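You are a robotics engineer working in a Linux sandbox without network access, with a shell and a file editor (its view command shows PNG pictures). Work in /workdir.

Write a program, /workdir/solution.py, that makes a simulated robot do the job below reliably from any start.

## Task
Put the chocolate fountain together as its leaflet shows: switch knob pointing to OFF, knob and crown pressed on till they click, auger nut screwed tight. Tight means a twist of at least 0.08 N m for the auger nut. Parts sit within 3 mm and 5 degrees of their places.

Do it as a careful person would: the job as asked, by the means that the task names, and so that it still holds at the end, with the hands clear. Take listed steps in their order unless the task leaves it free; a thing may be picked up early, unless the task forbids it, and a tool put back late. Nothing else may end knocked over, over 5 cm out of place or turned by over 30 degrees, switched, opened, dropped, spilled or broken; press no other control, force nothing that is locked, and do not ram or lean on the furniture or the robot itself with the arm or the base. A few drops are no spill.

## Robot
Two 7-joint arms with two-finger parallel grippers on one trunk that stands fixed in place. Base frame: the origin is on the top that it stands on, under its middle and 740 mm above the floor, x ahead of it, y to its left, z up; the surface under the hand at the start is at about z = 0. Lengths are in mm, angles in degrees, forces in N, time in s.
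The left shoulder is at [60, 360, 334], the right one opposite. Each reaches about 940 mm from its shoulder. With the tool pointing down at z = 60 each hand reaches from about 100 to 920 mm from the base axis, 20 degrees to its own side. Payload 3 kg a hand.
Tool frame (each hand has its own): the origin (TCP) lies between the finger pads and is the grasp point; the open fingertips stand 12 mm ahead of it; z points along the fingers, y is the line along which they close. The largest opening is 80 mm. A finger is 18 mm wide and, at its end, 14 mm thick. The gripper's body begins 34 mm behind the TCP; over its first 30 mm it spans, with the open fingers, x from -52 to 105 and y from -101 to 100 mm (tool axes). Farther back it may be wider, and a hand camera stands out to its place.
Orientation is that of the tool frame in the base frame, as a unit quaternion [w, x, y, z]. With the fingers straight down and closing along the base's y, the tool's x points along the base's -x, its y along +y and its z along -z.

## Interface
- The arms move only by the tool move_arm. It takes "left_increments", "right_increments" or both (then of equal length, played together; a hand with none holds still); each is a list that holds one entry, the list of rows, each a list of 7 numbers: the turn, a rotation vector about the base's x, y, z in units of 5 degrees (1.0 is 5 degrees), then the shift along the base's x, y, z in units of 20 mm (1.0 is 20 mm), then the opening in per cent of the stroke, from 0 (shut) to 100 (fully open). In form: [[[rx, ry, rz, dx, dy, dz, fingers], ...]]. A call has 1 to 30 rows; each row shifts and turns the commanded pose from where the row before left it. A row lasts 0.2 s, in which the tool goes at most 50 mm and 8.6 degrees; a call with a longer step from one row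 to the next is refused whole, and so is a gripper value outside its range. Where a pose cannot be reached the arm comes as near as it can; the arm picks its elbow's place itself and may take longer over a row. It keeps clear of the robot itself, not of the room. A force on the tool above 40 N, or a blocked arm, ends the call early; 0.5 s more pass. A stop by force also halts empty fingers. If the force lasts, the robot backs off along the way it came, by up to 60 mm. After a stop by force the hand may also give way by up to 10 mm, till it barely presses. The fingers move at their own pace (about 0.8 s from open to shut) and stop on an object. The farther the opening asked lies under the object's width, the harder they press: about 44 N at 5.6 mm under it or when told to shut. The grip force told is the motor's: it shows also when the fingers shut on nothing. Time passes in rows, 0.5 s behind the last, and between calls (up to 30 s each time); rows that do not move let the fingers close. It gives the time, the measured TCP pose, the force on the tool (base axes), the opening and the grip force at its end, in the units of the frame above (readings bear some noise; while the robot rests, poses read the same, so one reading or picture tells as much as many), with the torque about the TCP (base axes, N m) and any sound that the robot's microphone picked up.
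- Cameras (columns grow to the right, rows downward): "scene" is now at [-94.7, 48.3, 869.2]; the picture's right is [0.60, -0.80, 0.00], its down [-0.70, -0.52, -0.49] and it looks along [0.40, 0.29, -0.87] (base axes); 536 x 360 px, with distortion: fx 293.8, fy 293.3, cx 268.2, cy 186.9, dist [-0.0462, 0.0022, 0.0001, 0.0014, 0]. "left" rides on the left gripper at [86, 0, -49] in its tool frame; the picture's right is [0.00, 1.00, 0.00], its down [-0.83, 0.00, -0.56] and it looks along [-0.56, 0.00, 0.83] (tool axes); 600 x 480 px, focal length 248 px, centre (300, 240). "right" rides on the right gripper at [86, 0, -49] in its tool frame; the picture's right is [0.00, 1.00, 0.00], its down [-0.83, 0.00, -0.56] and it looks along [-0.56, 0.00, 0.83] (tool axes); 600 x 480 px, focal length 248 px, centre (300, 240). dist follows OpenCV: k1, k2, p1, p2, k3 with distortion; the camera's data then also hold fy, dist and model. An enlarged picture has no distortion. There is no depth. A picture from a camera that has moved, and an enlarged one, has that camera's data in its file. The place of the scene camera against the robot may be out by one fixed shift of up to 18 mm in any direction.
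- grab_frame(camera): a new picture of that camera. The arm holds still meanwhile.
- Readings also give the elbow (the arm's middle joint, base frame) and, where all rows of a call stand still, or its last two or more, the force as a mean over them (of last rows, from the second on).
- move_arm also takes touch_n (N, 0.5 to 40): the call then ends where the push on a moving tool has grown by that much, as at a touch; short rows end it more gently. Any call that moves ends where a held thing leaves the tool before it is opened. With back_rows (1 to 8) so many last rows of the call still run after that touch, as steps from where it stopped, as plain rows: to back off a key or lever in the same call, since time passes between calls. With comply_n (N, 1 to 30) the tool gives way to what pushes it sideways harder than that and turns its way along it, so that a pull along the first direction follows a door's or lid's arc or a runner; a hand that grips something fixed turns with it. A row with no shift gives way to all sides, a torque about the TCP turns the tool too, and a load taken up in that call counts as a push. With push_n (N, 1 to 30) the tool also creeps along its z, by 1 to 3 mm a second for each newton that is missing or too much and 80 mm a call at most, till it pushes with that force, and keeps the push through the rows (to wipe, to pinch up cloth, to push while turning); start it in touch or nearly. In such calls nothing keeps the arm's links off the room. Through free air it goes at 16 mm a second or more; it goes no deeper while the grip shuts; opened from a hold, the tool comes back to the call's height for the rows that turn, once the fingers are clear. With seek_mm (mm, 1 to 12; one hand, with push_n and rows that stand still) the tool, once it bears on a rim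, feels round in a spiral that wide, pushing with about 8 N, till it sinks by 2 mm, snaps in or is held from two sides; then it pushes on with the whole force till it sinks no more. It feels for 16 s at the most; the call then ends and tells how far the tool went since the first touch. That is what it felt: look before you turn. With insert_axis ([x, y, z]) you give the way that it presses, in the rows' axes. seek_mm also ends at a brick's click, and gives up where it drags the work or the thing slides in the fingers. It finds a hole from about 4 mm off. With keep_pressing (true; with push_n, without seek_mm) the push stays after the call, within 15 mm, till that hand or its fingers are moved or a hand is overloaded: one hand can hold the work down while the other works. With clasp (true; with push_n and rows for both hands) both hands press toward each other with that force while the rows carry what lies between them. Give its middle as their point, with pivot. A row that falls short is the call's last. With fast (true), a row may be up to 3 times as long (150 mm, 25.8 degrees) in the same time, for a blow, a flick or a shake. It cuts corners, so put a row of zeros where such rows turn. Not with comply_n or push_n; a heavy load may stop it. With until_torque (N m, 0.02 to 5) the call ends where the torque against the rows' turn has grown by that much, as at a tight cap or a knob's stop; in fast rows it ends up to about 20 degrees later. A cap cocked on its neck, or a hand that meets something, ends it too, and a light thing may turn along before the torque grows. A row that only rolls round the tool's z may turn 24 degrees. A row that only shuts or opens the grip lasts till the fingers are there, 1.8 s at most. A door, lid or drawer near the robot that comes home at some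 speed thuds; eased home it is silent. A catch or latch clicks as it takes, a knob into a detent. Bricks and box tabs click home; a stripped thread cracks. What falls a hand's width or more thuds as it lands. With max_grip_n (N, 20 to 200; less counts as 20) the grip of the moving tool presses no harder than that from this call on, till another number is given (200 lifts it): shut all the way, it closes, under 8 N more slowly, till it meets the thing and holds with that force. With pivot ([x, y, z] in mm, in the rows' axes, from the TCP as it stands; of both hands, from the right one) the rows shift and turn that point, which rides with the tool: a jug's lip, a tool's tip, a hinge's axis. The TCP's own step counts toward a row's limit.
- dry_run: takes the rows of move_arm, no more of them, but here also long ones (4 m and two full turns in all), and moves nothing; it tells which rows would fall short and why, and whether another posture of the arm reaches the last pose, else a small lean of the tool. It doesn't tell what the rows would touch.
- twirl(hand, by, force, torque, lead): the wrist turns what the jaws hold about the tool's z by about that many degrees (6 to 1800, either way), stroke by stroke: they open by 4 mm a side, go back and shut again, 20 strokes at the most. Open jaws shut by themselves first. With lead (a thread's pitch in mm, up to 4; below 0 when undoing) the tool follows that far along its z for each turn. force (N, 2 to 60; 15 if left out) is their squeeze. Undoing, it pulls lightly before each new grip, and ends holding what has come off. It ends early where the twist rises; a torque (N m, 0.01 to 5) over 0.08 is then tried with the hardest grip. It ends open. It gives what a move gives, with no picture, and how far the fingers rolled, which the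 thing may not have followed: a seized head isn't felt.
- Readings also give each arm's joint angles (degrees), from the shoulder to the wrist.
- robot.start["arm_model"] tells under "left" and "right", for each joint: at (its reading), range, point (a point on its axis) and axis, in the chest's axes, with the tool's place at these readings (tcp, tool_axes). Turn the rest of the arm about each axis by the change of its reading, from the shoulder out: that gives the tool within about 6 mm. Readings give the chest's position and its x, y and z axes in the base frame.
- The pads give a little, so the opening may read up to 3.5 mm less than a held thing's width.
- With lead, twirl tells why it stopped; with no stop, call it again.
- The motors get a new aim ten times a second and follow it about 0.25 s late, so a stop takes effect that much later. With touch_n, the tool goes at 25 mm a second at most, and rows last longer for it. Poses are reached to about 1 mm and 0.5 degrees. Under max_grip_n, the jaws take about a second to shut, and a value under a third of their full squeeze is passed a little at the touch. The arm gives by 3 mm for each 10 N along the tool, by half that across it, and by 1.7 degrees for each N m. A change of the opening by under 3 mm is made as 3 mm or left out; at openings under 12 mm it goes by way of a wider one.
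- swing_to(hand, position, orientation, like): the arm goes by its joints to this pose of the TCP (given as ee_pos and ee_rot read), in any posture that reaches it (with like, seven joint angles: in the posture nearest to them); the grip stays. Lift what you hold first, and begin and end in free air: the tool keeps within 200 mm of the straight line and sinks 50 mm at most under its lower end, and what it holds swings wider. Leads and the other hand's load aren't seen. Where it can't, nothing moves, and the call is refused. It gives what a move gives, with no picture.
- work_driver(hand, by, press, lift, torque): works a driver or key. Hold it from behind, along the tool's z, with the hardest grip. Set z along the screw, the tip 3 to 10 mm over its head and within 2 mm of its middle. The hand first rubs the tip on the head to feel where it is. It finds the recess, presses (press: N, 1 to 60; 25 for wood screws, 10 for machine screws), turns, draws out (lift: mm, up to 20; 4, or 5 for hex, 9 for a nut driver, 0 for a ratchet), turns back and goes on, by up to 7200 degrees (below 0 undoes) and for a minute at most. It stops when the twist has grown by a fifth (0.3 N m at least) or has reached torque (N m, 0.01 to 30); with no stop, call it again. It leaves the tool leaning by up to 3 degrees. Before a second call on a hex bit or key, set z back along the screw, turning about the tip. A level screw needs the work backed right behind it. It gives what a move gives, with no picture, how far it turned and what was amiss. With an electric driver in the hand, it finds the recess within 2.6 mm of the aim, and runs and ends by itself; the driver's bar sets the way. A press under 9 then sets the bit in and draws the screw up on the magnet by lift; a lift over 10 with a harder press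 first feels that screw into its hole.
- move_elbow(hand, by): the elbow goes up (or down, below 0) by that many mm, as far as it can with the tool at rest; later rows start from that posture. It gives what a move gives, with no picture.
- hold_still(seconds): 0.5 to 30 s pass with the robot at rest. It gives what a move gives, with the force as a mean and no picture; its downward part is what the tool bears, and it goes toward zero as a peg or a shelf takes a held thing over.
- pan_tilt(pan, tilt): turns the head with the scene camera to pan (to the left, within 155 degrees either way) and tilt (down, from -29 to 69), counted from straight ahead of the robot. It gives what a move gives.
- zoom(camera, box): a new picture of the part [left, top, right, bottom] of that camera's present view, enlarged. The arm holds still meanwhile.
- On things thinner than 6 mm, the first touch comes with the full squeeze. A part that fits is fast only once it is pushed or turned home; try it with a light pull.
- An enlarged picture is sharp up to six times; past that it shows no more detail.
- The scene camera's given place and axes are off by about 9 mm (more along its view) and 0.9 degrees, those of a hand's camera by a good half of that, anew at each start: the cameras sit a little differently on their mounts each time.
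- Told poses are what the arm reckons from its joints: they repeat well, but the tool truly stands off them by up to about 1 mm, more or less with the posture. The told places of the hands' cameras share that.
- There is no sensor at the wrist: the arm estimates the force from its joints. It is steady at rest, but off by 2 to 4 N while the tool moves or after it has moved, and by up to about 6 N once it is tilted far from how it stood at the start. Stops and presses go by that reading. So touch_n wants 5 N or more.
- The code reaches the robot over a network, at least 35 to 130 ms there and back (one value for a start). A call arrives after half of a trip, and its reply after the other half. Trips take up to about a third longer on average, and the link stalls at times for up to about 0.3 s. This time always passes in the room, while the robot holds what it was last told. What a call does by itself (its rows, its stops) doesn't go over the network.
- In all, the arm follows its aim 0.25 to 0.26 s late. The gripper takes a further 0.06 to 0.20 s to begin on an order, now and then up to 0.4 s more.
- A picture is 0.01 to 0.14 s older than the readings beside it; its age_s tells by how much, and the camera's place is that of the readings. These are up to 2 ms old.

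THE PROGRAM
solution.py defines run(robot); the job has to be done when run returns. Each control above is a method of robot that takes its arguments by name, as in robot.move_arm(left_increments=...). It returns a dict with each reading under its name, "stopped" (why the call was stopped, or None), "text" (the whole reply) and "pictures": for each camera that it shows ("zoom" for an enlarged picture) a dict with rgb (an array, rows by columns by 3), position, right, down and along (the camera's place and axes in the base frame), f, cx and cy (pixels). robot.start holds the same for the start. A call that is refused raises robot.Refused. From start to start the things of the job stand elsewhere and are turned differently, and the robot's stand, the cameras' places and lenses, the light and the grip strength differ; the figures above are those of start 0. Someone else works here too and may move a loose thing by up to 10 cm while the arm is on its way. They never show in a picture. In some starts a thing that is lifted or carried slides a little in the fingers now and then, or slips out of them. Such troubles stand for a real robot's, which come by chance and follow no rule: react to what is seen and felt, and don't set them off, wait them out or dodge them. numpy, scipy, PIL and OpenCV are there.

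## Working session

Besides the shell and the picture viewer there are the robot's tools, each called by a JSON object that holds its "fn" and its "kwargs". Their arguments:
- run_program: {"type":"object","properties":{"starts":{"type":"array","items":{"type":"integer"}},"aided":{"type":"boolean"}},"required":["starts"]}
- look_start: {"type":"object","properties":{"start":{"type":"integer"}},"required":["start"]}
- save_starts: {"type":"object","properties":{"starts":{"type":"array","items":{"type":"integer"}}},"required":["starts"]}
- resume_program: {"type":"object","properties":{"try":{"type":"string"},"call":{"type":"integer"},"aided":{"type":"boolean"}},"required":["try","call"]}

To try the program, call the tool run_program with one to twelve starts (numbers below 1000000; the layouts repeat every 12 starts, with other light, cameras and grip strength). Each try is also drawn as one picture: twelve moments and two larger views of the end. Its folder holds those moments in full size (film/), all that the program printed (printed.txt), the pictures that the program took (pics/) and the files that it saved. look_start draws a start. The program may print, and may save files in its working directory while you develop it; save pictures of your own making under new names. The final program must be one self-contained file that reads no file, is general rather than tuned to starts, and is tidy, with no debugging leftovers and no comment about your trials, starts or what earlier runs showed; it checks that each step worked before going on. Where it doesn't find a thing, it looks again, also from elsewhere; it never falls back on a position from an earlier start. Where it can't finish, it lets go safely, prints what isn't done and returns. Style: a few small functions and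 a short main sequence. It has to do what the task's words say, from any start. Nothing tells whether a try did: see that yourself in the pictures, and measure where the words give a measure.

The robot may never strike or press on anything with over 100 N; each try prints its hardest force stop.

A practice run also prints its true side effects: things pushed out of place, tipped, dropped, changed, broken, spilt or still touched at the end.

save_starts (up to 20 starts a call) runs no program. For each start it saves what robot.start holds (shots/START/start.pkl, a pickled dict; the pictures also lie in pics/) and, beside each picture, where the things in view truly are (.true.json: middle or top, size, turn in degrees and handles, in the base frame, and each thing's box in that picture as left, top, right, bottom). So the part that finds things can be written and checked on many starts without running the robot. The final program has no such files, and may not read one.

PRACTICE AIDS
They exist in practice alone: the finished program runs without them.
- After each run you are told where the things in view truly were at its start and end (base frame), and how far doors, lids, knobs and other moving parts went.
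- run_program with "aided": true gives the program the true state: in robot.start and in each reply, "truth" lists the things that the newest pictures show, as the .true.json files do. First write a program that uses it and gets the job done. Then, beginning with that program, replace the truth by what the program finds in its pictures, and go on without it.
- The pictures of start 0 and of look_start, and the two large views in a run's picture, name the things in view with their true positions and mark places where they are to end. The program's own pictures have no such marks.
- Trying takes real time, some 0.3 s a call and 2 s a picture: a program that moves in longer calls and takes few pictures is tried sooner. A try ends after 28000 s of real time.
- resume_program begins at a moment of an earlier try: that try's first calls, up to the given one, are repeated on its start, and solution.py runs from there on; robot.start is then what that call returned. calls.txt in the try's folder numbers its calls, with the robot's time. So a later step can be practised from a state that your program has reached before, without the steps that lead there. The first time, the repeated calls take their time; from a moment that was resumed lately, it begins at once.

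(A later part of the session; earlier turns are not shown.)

```bash
cd /workdir; cat src/4_vision.py dev/dbg.py dev/mock.py dev/x2.py dev/build.sh
```

```text
# ---------------------------------------------------------------- seeing

def camera_pose(picture):
    pose = shift(*picture['position'])
    pose[:3, :3] = Rotation.from_matrix(np.c_[picture['right'], picture['down'], picture['along']]).as_matrix()
    return pose


def sample(image, pixels, how=cv2.INTER_LINEAR):
    pixels = pixels.astype(np.float32)
    return np.concatenate([cv2.remap(image, block[..., 0], block[..., 1], how)
                           for block in np.array_split(pixels, len(pixels) // 30000 + 1)])


class View:
    """A picture of a hand camera, with the hand's pose and the picture's edges and tints."""

    def __init__(self, arm, picture):
        self.told = camera_pose(picture)
        self.camera, self.tool, self.gap = self.told @ arm.correction, self.told @ inv(arm.mount), arm.gap
        self.focal, self.centre = picture['f'], np.array([picture['cx'], picture['cy']]) - 0.5
        self.image = cv2.GaussianBlur(np.sqrt(picture['rgb'].astype(np.float32) * 255), (0, 0), 0.8)
        dx, dy = (cv2.Sobel(self.image, -1, *order) / 8 for order in ((1, 0), (0, 1)))
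        power = (dx * dx + dy * dy).sum(2)
        self.noise = np.sqrt(np.median(power))
        doubled = np.dstack([(dx * dx - dy * dy).sum(2), 2 * (dx * dy).sum(2)])
        self.edges = doubled / (power + (1 + 3 * self.noise) ** 2)[..., None]      # direction, at twice its angle
        tints = np.log(self.image + 1) @ np.float32([[2 / 3, 2, 1], [2 / 3, -2, 1], [2 / 3, 0, -2]])
        self.tints = tints - np.median(tints[:len(tints) // 2], (0, 1))            # lighter, redder, yellower

    def project(self, points):
        local = apply(inv(self.camera), points)
        return self.centre + self.focal * local[..., :2] / np.maximum(local[..., 2:], 1)

    def scale(self, points):
        """Pixels to the mm at these points."""
        return self.focal / norm(points - self.camera[:3, 3], axis=1).mean()

    def normals(self, points, tangents):
        along = self.project(points + 0.1 * tangents) - self.project(points)
        return along[..., ::-1] * [1, -1] / (norm(along, axis=-1, keepdims=True) + 1e-9)

    def inside(self, pixels):
        return np.all((pixels > 4) & (pixels < np.array(self.image.shape[1::-1]) - 5), -1)

    def behind_hand(self, rays):
        x, y, z = np.moveaxis(apply(inv(self.tool), rays), -1, 0)
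        x, y = np.abs(x), np.abs(y) - self.gap / 2
        return ((x < 11) & (y > -1) & (y < 16) & (z < 13.5) | (x < 13) & (y > 3) & (y < 29) & (z < -5)
                | (x < 25) & (z < -32)).any(-1)

    def outline(self, part, pose, edges, scene):
        """The points and tangents of these edges that the camera can see, in the part's frame."""
        eye = self.camera[:3, 3]
        points, tangents = map(np.concatenate, zip(*(edge((inv(pose) @ self.camera)[:3, 3]) for edge in edges)))
        placed = apply(pose, points)
        rays = placed[:, None] + np.geomspace(0.003, 0.9, 150)[:, None] * (eye - placed)[:, None]
        hidden = self.behind_hand(rays) | ~self.inside(self.project(placed))
        for other, other_pose in {**scene, part: pose}.items():
            x, y, z = np.moveaxis(apply(inv(other_pose), rays), 2, 0)
            grow = -0.3 if other is part else 0.3
            for at_x, at_y, low, high, out0, out1, in0, in1 in other.solids:
                radius, share = np.hypot(x - at_x, y - at_y), (z - low) / (high - low)
                hidden |= ((z > low + 0.2) & (z < high - 0.2) & (radius < out0 + share * (out1 - out0) + grow)
                           & (radius > (in0 + share * (in1 - in0) - grow if in0 else -1))).any(1)
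        return points[~hidden], tangents[~hidden]

    def match(self, poses, points, tangents, blur):
        """For each pose, how well the picture's edges run along the outline."""
        field = cv2.GaussianBlur(self.edges, (0, 0), blur)
        placed = apply(poses, points)
        nx, ny = np.moveaxis(self.normals(placed, tangents @ np.swapaxes(poses[:, :3, :3], 1, 2)), 2, 0)
        found = sample(field, self.project(placed))
        return (found[..., 0] * (nx * nx - ny * ny) + found[..., 1] * 2 * nx * ny).mean(1)

    def off_tint(self, spots, radius, z, *tint):
        """For each spot, how far the colours on a ring around it are from this tint."""
        pixels = self.project(spots[:, None] + np.c_[*polar(radius, np.arange(0, 360, 30)), np.full(12, z)])
        return np.where(self.inside(pixels), norm((sample(self.tints, pixels) - tint) * [0.35, 1.2, 1.2], axis=2), 1)

    def snap(self, points, tangents, reach):
        """For each point of an outline: the strongest edge across it, its normal, and whether there is one."""
        pixels, normals = self.project(points), self.normals(points, tangents)
        steps = np.arange(-reach - 1, reach + 1.1, 0.5)
        profile = sample(self.image, pixels[:, None] + steps[:, None] * normals[:, None], cv2.INTER_CUBIC)
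        slope = norm(profile[:, 2:] - profile[:, :-2], axis=2)
        peaks = np.where((slope[:, 1:-1] >= slope[:, :-2]) & (slope[:, 1:-1] >= slope[:, 2:]), slope[:, 1:-1], 0)
        best, each = (peaks * (1 - 0.5 * np.abs(steps[2:-2]) / reach)).argmax(1), np.arange(len(points))
        before, peak, after = (slope[each, best + k] for k in range(3))
        offset = steps[2:-2][best] + np.clip(0.25 * (before - after) / (before - 2 * peak + after - 1e-6), -0.5, 0.5)
        return pixels + offset[:, None] * normals, normals, peaks[each, best] > 0.8 + 2 * self.noise


def look(arm, part=None, pose=None, margin=0.):
    """Take a picture: the whole view, or enlarged to the part's edges with a margin in mm."""
    if part is None:
        return View(arm, arm.robot.grab_frame(camera=arm.side)['pictures'][arm.side])
    lens = arm.robot.start['pictures'][arm.side]
    size = np.array(lens['rgb'].shape[1::-1]) / 2
    relative = inv(arm.pose @ arm.mount @ arm.correction) @ pose
    local = apply(relative, np.concatenate([edge(inv(relative)[:3, 3])[0] for edge in [*part.edges, *part.marks]]))
    local[:, 2] = np.maximum(local[:, 2], 10)
    low, high = ((size + lens['f'] * (local[:, :2] + side * margin) / local[:, 2:]).clip(0, 2 * size)
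                 for side in (-1, 1))
    low, high = low.min(0), high.max(0)
    half = size * np.clip(((high - low) / size).max() / 2, 1 / 6, 1)
    middle = np.clip((low + high) / 2, half, 2 * size - half)
    box = np.r_[middle - half, middle + half].round().astype(int).tolist()
    return View(arm, arm.robot.zoom(camera=arm.side, box=box)['pictures']['zoom'])


def search(view, part, pose, edges, ranges, scene, pivot=np.eye(4)):
    """Coarse-to-fine search within these ranges (shifts and turns at the pivot): the best pose and its score."""
    frame, back, free = pose @ pivot, inv(pivot), np.array(ranges) > 0
    points, tangents = view.outline(part, pose, edges, scene)
    if len(points) < 8:
        return pose, -1.
    lever = np.repeat([1, np.radians(norm(apply(back, points), axis=1).mean())], 3)
    scale = view.scale(apply(pose, points))
    spacing = max(1 / scale, (np.prod((2 * lever * ranges)[free]) / 2500) ** (1 / free.sum()))
    steps = np.array(list(product(*(np.arange(-n, n + 1) for n in (lever * ranges / spacing).round())))) * spacing
    around = np.array(list(product(*((-1, 0, 1) if f else (0,) for f in free))))
    while True:
        scores = view.match(frame @ nudges(steps / lever) @ back, points, tangents, max(0.7, 0.4 * spacing * scale))
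        best = steps[np.argsort(-scores)[:12]]
        if spacing * scale < 1.5:
            return frame @ nudges(best[0] / lever) @ back, scores.max()
        spacing /= 2
        steps = np.unique((best[:, None] + around * spacing).reshape(-1, 6).round(4), axis=0)


def adjust(view, part, pose, edges, leeway, scene, pivot=np.eye(4)):
    """Least-squares fit of a pose to the picture's edges; also tells what share of the outline lies on them.

    The leeway tells how far each shift and turn at the pivot may plausibly go.
    """
    def moved(values):
        return pose @ pivot @ nudges(values * leeway) @ inv(pivot)

    def misfits(values):
        return np.where(seen, ((view.project(apply(moved(values), points)) - pixels) * normals).sum(1) / unit, 9)

    values = np.zeros(6)
    for reach in (4, 2.5):
        now = moved(values)
        points, tangents = view.outline(part, now, edges, scene)
        if len(points) < 8:
            return pose, 0.
        unit = max(1, 0.2 * view.scale(apply(now, points)))
        pixels, normals, seen = view.snap(apply(now, points), tangents @ now[:3, :3].T, reach * unit)
        values = least_squares(lambda v: np.r_[misfits(v), v], values, loss='cauchy', f_scale=reach / 3).x
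    return moved(values), np.mean(np.abs(misfits(values)) < 1.5)


def fit(view, part, pose, ranges, leeway, scene, pivot=np.eye(4)):
    """Where the part is in this view, within these ranges of `pose`; the last range is for its own turn."""
    pose = search(view, part, pose, part.edges, [*ranges[:5], 0], scene, pivot)[0]
    pose, share = adjust(view, part, pose, part.edges, [*leeway[:5], 0], scene, pivot)
    if part.marks and ranges[5]:
        span = min(ranges[5], 30)
        pose = max((search(view, part, pose @ turn(z=angle), part.marks, [0, 0, 0, 0, 0, span], scene)
                    for angle in range(span - ranges[5], ranges[5], 2 * span)), key=lambda found: found[1])[0]
        pose, share = adjust(view, part, pose, [*part.edges, *part.marks], [*leeway[:5], 3], scene, pivot)
    return pose, share


def scan(views, part, spots):
    """How much each spot looks like the part standing there, in each view."""
    scores = np.zeros((len(views), len(spots)))
    for view, score in zip(views, scores):
        eye = view.camera[:3, 3]
        penalty = np.median(view.off_tint(spots, *part.skin), 1) if part.skin else np.zeros(len(spots))
        likely = penalty < 0.3
        if likely.any():
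            away = (eye - spots[likely])[:, :2]
            poses = nudges(np.c_[spots[likely], 0 * away, np.degrees(np.arctan2(away[:, 1], away[:, 0]))])
            typical = shift(eye[0] + 60, eye[1] + 60, spots[0, 2]) @ turn(z=225)
            points, tangents = view.outline(part, typical, [*part.edges, *part.rough], {})
            some = np.linspace(0, len(points) - 1, 70).round().astype(int)
            score[likely] = view.match(poses, points[some], tangents[some], 1.2) - penalty[likely]
    return scores


# ================================================================ development hooks
import pickle, time, traceback, os
np.set_printoptions(precision=2, suppress=True, linewidth=190)


class Rec:
    """Counts calls, remembers truth and picture metadata."""

    quiet = False

    def __init__(s, robot, n=0):
        s.real, s.n, s.start, s.Refused, s.T, s.meta, s.last, s.t = robot, n, robot.start, robot.Refused, {}, [], robot.start, 0
        s.note(robot.start)

    def note(s, rep):
        t = rep.get('truth') or []
        for thing in (t['things'] if isinstance(t, dict) else t):
            s.T[thing['name']] = thing
        s.t = rep.get('t', s.t)

    def __getattr__(s, name):
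        def call(**kw):
            try:
                rep = getattr(s.real, name)(**kw)
            except s.Refused as e:
                if not s.quiet: print(f'[{s.n}] {name} REFUSED {e}', np.round(kw.get('position', [])), np.round(kw.get('like', [])))
                raise
            s.n += 1
            s.note(rep)
            if name == 'dry_run' and 'short' in rep['text']:
                print(rep['text'][:400])
            if 'left_ee_pos' in rep:
                s.last = rep
            if rep.get('pictures'):
                s.meta.append(dict(n=s.n, side=kw.get('camera'), key=list(rep['pictures'])[0], truth=rep.get('truth'),
                                   gap={k: s.last[k + '_finger_gap'] for k in ('left', 'right')}))
            extra = {k: v for k, v in rep.items() if k not in s.start and k not in ('truth', 'pictures', 'taken')
                     and not any(w in k for w in ('mean force', 'joints allow', 'of its own', 'times', 'stops so far'))}
            if name != 'dry_run' and (rep.get('stopped') or extra or name == 'twirl'):
                extra = {k: v for k, v in extra.items() if not k.startswith('stopped')}
                print(f'[{s.n}] t={s.t} {name} stopped={str(rep.get("stopped")).replace("the force on the tool changed by as much as was asked", "TOUCH").split("; the commanded")[0]} z={rep.get("left_ee_pos")} F={rep.get("left_wrist_force")} {extra}')
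            return rep
        return call


def true_pose(rec, part):
    t = rec.T[{'base': 'fountain base', 'basin': 'steel basin'}.get(part.name, part.name)]
    x, y, z = t['centre']
    if part is BASE:
        return shift(x, y) @ turn(z=t['yaw'] - 90) @ shift(-27.5)
    return shift(x, y, t['foot_top_z'][0]) @ turn(z=t['yaw'] - 90) @ shift(9. * (part is TOWER))


REC = None
_fit = fit
FITS = []


def fit(view, part, pose, ranges, leeway, scene, pivot=np.eye(4)):
    t0 = time.time()
    out, share = _fit(view, part, pose, ranges, leeway, scene, pivot)
    d, r = difference(pose, out)
    FITS.append(dict(k=len(REC.meta) - 1, part=part.name, pose=pose, out=out, ranges=ranges, leeway=leeway, pivot=pivot,
                     scene={p.name: v for p, v in scene.items()}, camera=view.camera, tool=view.tool, share=share))
    if view.focal > 249 or pivot[2, 2] < 0:
        inhand = pivot[2, 2] < 0
        h = inv(view.tool) @ out
        print(f'[{REC.n}] t={REC.t} fit#{len(FITS) - 1} {part.name}{" HELD" if inhand else ""} at {out[:3, 3]} yaw {yaw_of(out):.1f} tilt {tilt_of(out):.1f} '
              f'moved {d} {r} share {share:.2f} ({time.time() - t0:.1f}s)')
    return out, share


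_reach = reach


def reach(cell, arm, options, ignore=(), bias=0.):
    t0 = time.time()
    i = _reach(cell, arm, options, ignore, bias)
    if len(options[0]) > 1:
        print(f'[{REC.n}] t={REC.t} reach {arm.side} {arm.pose[:3, 3].round()} q {arm.joints.round()} ({time.time() - t0:.1f}s)')
    return i


BY_NAME = {p.name: p for p in list(globals().values()) if isinstance(p, Part)}


def checkpoint(cell, tag):
    arms = {a.side: {k: (v.name if isinstance(v, Part) else v) for k, v in vars(a).items() if k != 'robot'} for a in (cell.left, cell.right)}
    start = {k: v for k, v in REC.start.items() if k != 'truth'}
    state = dict(arms=arms, where={p.name: v for p, v in cell.where.items()}, mounted=[p.name for p in cell.mounted],
                 views=[vars(v) for v in cell.views], start=start, T=REC.T, n=REC.n)
    pickle.dump(state, open(f'ck_{tag}.pkl', 'wb'))
    print(f'=== checkpoint {tag} after call {REC.n} t={REC.t}')


def begin(robot, path=None):
    global REC
    REC = Rec(robot)
    if path is None:
        return Cell(REC)
    state = pickle.load(open(path, 'rb'))
    REC.start, REC.T, REC.n = state['start'], state['T'], state['n']
    cell = Cell(REC)
    for a in (cell.left, cell.right):
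        vars(a).update(state['arms'][a.side])
        a.part = BY_NAME.get(a.part)
    cell.where = {BY_NAME[k]: v for k, v in state['where'].items()}
    cell.mounted = [BY_NAME[k] for k in state['mounted']]
    for v in state['views']:
        view = View.__new__(View)
        vars(view).update(v)
        cell.views.append(view)
    return cell


def finish(cell):
    print('t', REC.t, 'calls', REC.n)
    pickle.dump(dict(meta=REC.meta, fits=FITS, mount={a.side: a.mount for a in (cell.left, cell.right)},
                     cal={a.side: a.correction for a in (cell.left, cell.right)}), open('meta.pkl', 'wb'))
import pickle, json, glob, sys, time, numpy as np
sys.path.insert(0, '/workdir/dev')
import prog as P
from scipy.spatial.transform import Rotation
np.set_printoptions(precision=1, suppress=True, linewidth=170)
class Mock:
    class Refused(Exception): pass
    def __init__(s, k):
        s.start = pickle.load(open(f'/workdir/shots/{k}/start.pkl', 'rb'))
        s.state = dict(s.start); s.kin = {side: P.Arm(s, side) for side in ('left', 'right')}; s.calls = 0; s.verbose = True
    def put(s, side, pose, q):
        x, y, z, w = Rotation.from_matrix(pose[:3, :3]).as_quat()
        s.state.update({side + '_ee_pos': pose[:3, 3].tolist(), side + '_ee_rot': [w, x, y, z], side + '_joint angles': list(q)})
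        s.kin[side].read(s.state); s.calls += 1
        return dict(s.state)
    def swing_to(s, hand, position, orientation, like):
        pose = P.shift(*position); w, x, y, z = orientation; pose[:3, :3] = Rotation.from_quat([x, y, z, w]).as_matrix()
        if s.verbose: print('  swing', hand, np.array(position), np.array(like))
        return s.put(hand, pose, like)
    def play(s, kw):
        side = 'left' if 'left_increments' in kw else 'right'; a = s.kin[side]; pose, q, ok = a.pose.copy(), a.joints[None], True
        for r in kw[side + '_increments'][0]:
            pose[:3, :3] = P.turn(*np.array(r[:3]) * 5)[:3, :3] @ pose[:3, :3]; pose[:3, 3] += np.array(r[3:6]) * 20
            q, arr = a.solve(pose[None], q, 6); ok &= bool(arr[0])
        return side, pose, q[0], ok
    def dry_run(s, **kw): return {'text': 'in reach' if s.play(kw)[3] else 'short'}
    def move_arm(s, **kw): return s.put(*s.play(kw)[:3])
def truth(k):
    T = {}
    for f in glob.glob(f'/workdir/shots/{k}/pics/*.true.json'):
        for t in json.load(open(f))['things']: T[t['name']] = t
    return T
BY = {p.name: p for p in vars(P).values() if isinstance(p, P.Part)}
def restore(path, k=0):
    st = pickle.load(open(path, 'rb')); r = Mock(k); r.start = st['start']; r.state = dict(r.start)
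    r.kin = {side: P.Arm(r, side) for side in ('left', 'right')}
    c = P.Cell(r)
    for a in (c.left, c.right):
        vars(a).update(st['arms'][a.side]); a.part = BY.get(a.part); r.put(a.side, a.pose, a.joints)
    c.where = {BY[k]: v for k, v in st['where'].items()}; c.mounted = [BY[k] for k in st['mounted']]
    for v in st['views']:
        view = P.View.__new__(P.View); vars(view).update(v); c.views.append(view)
    return r, c
def why(cell, arm, q, ignore=()):
    upper, lower = arm.balls(q[None]); out = {}
    other = cell.left if arm is cell.right else cell.right
    oth = np.concatenate(other.balls(other.joints[None]), 1)[0]
    def mn(a, b):
        d = np.linalg.norm(a[:, None, :3] - b[None, :, :3], axis=2) - a[:, None, 3] - b[None, :, 3]
        i, j = np.unravel_index(d.argmin(), d.shape); return round(d.min()), int(i), int(j)
    return dict(all=round(P.clearance(cell, arm, q[None], ignore)[0][0]), own=mn(lower[0, 4:], upper[0, :4]))


def run(robot):
    cell = begin(robot, '/workdir/runs/015_start0/ck_cal.pkl')
    try:
        arm = cell.left
        fetch(cell, arm, KNOB)
        checkpoint(cell, 'knob_held')
        short, goal, reply = feed(cell, arm)
        print('short', short, arm.force, reply['text'])
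        checkpoint(cell, 'knob_fed')
    except Exception:
        traceback.print_exc()
    finish(cell)
#!/bin/bash
# dev/build.sh [extra dev files...] : concatenates the sources (and dev files) into solution.py
cd /workdir
cat src/[0-9]*.py "$@" > solution.py
cat src/[0-9]*.py > dev/prog.py
python3 -m pyflakes solution.py 2>/dev/null; python3 -c "import ast;ast.parse(open('solution.py').read())"; wc -l solution.py
```

View /workdir/start0/pics/000_scene.png

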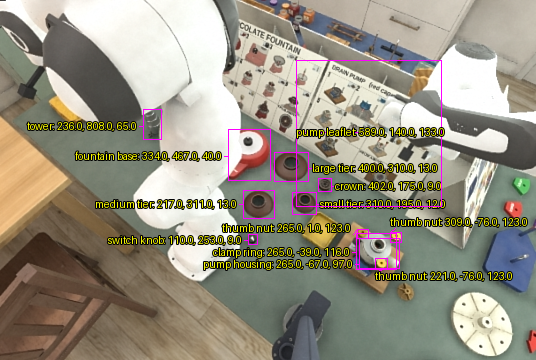

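```bash
cd /workdir; cat runs/019_start0/printed.txt | tail -50; ls runs; nproc; free -g
```

```text
[37] t=61.2 reach left [141. 215.  88.] q [ 55.   7.   1. 161.   4.  67.   1.] (4.1s)
[38] t=61.2 fit#0 switch knob at [110.51 253.4   -0.29] yaw -109.7 tilt 0.0 moved [ 0.12 -0.17 -0.29] [0.   0.   1.44] share 0.84 (0.2s)
[40] t=63.9 reach left [142. 216.  88.] q [ 54.   7.   1. 161.   5.  67.   1.] (1.9s)
[41] t=63.9 fit#1 switch knob at [110.5  253.47   0.05] yaw -109.9 tilt 0.0 moved [-0.02  0.08  0.34] [ 0.    0.   -0.24] share 0.90 (0.2s)
[47] t=72.9 fit#2 switch knob HELD at [139.9  220.17  70.28] yaw -110.3 tilt 2.4 moved [-1.69  2.22 -0.7 ] [ 1.86  1.63 -0.53] share 0.82 (0.1s)
[51] t=82.3 reach left [ 72. 739.  92.] q [-98.  26.   1. 125.  18.  79.  11.] (9.5s)
[52] t=82.3 fit#3 switch knob HELD at [ 76.5  733.53  71.48] yaw 57.2 tilt 1.0 moved [ 0.33  0.1  -1.  ] [-0.32 -0.87 -2.84] share 1.00 (0.1s)
[55] t=87.1 move_arm stopped=stopped in row 5 (left hand): the force on the tool changed by as much as was asked; the commanded pose now lies on the row's line, as far along as the tool got {'stopped in row 5 (left hand)': "the force on the tool changed by as much as was asked; the commanded pose now lies on the row's line, as far along as the tool got"}
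[61] t=95.9 reach left [ 96. 698.  54.] q [-84.   9.  -0. 165.  -1.   6. -53.] (2.3s)
[62] t=95.9 fit#4 switch knob at [ 97.24 697.89  -0.38] yaw 60.2 tilt 0.0 moved [ 1.24 -0.11 -0.38] [0.   0.   0.21] share 0.90 (0.2s)
[64] t=98.4 reach left [ 97. 698.  54.] q [-84.   9.  -0. 165.  -1.   6. -53.] (1.7s)
[65] t=98.4 fit#5 switch knob at [ 97.31 697.86  -0.58] yaw 60.3 tilt 0.0 moved [ 0.07 -0.02 -0.21] [0.   0.   0.07] share 0.90 (0.2s)
[71] t=105.5 fit#6 switch knob HELD at [ 98.54 697.47  36.46] yaw 61.1 tilt 2.2 moved [0.94 0.43 0.19] [ 1.38 -1.78  0.86] share 0.97 (0.1s)
=== checkpoint knob_held after call 71 t=105.5
[72] swing_to REFUSED it found no way there; nothing moved [239. 482.  66.] [ -15.   10.  -35.  162. -139.  -12. -122.]
[73] swing_to REFUSED it found no way there; nothing moved [239. 482.  66.] [ -15.   10.  -35.  162. -139.  -12. -122.]
[73] swing_to REFUSED it found no way there; nothing moved [281. 561.  96.] [ -19.    6.  -40.  158. -127.  -11. -130.]
[73] swing_to REFUSED it found no way there; nothing moved [274. 542. 109.] [-24.  -4.   8. 171.  97.  -8. -30.]
[73] swing_to REFUSED it found no way there; nothing moved [243. 592. 130.] [-24.  -8.  -4. 171.  97.  -9. -44.]
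[74] swing_to REFUSED it found no way there; nothing moved [239. 482.  66.] [-72.  12.  47. 161. 145. -12. -24.]
[74] swing_to REFUSED it found no way there; nothing moved [239. 482.  66.] [-101.   23.   82.  171.  100.  -22.   27.]
[75] swing_to REFUSED it found no way there; nothing moved [239. 482.  66.] [-101.   23.   82.  171.  100.  -22.   27.]
[76] swing_to REFUSED it found no way there; nothing moved [239. 482.  66.] [-101.   23.   82.  171.  100.  -22.   27.]
Traceback (most recent call last):
  File "solution.py", line 1009, in run
    short, goal, reply = feed(cell, arm)
                         ~~~~^^^^^^^^^^^
  File "solution.py", line 873, in feed
    index = reach(cell, arm, chains, beneath(cell, part))
  File "solution.py", line 959, in reach
    i = _reach(cell, arm, options, ignore, bias)
  File "solution.py", line 440, in reach
    raise OutOfReach(f'the {arm.side} arm cannot reach the place')
<run_path>.OutOfReach: the left arm cannot reach the place
t 119.9 calls 76
002_start1
003_start2
004_start2
005_start2
006_start2
007_start2
008_start2
009_start0
010_start13
010_start14
010_start15
010_start16
010_start17
010_start18
010_start19
010_start20
010_start21
010_start22
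010_start23
011_start0
012_start0
013_start0
014_start0
015_start0
016_start0
017_start0
018_start11
019_start0
020_start0
021_start0
022_start0
023_start0
2
               total        used        free      shared  buff/cache   available
Mem:               3           0           3           0           0           3
Swap:              0           0           0
```

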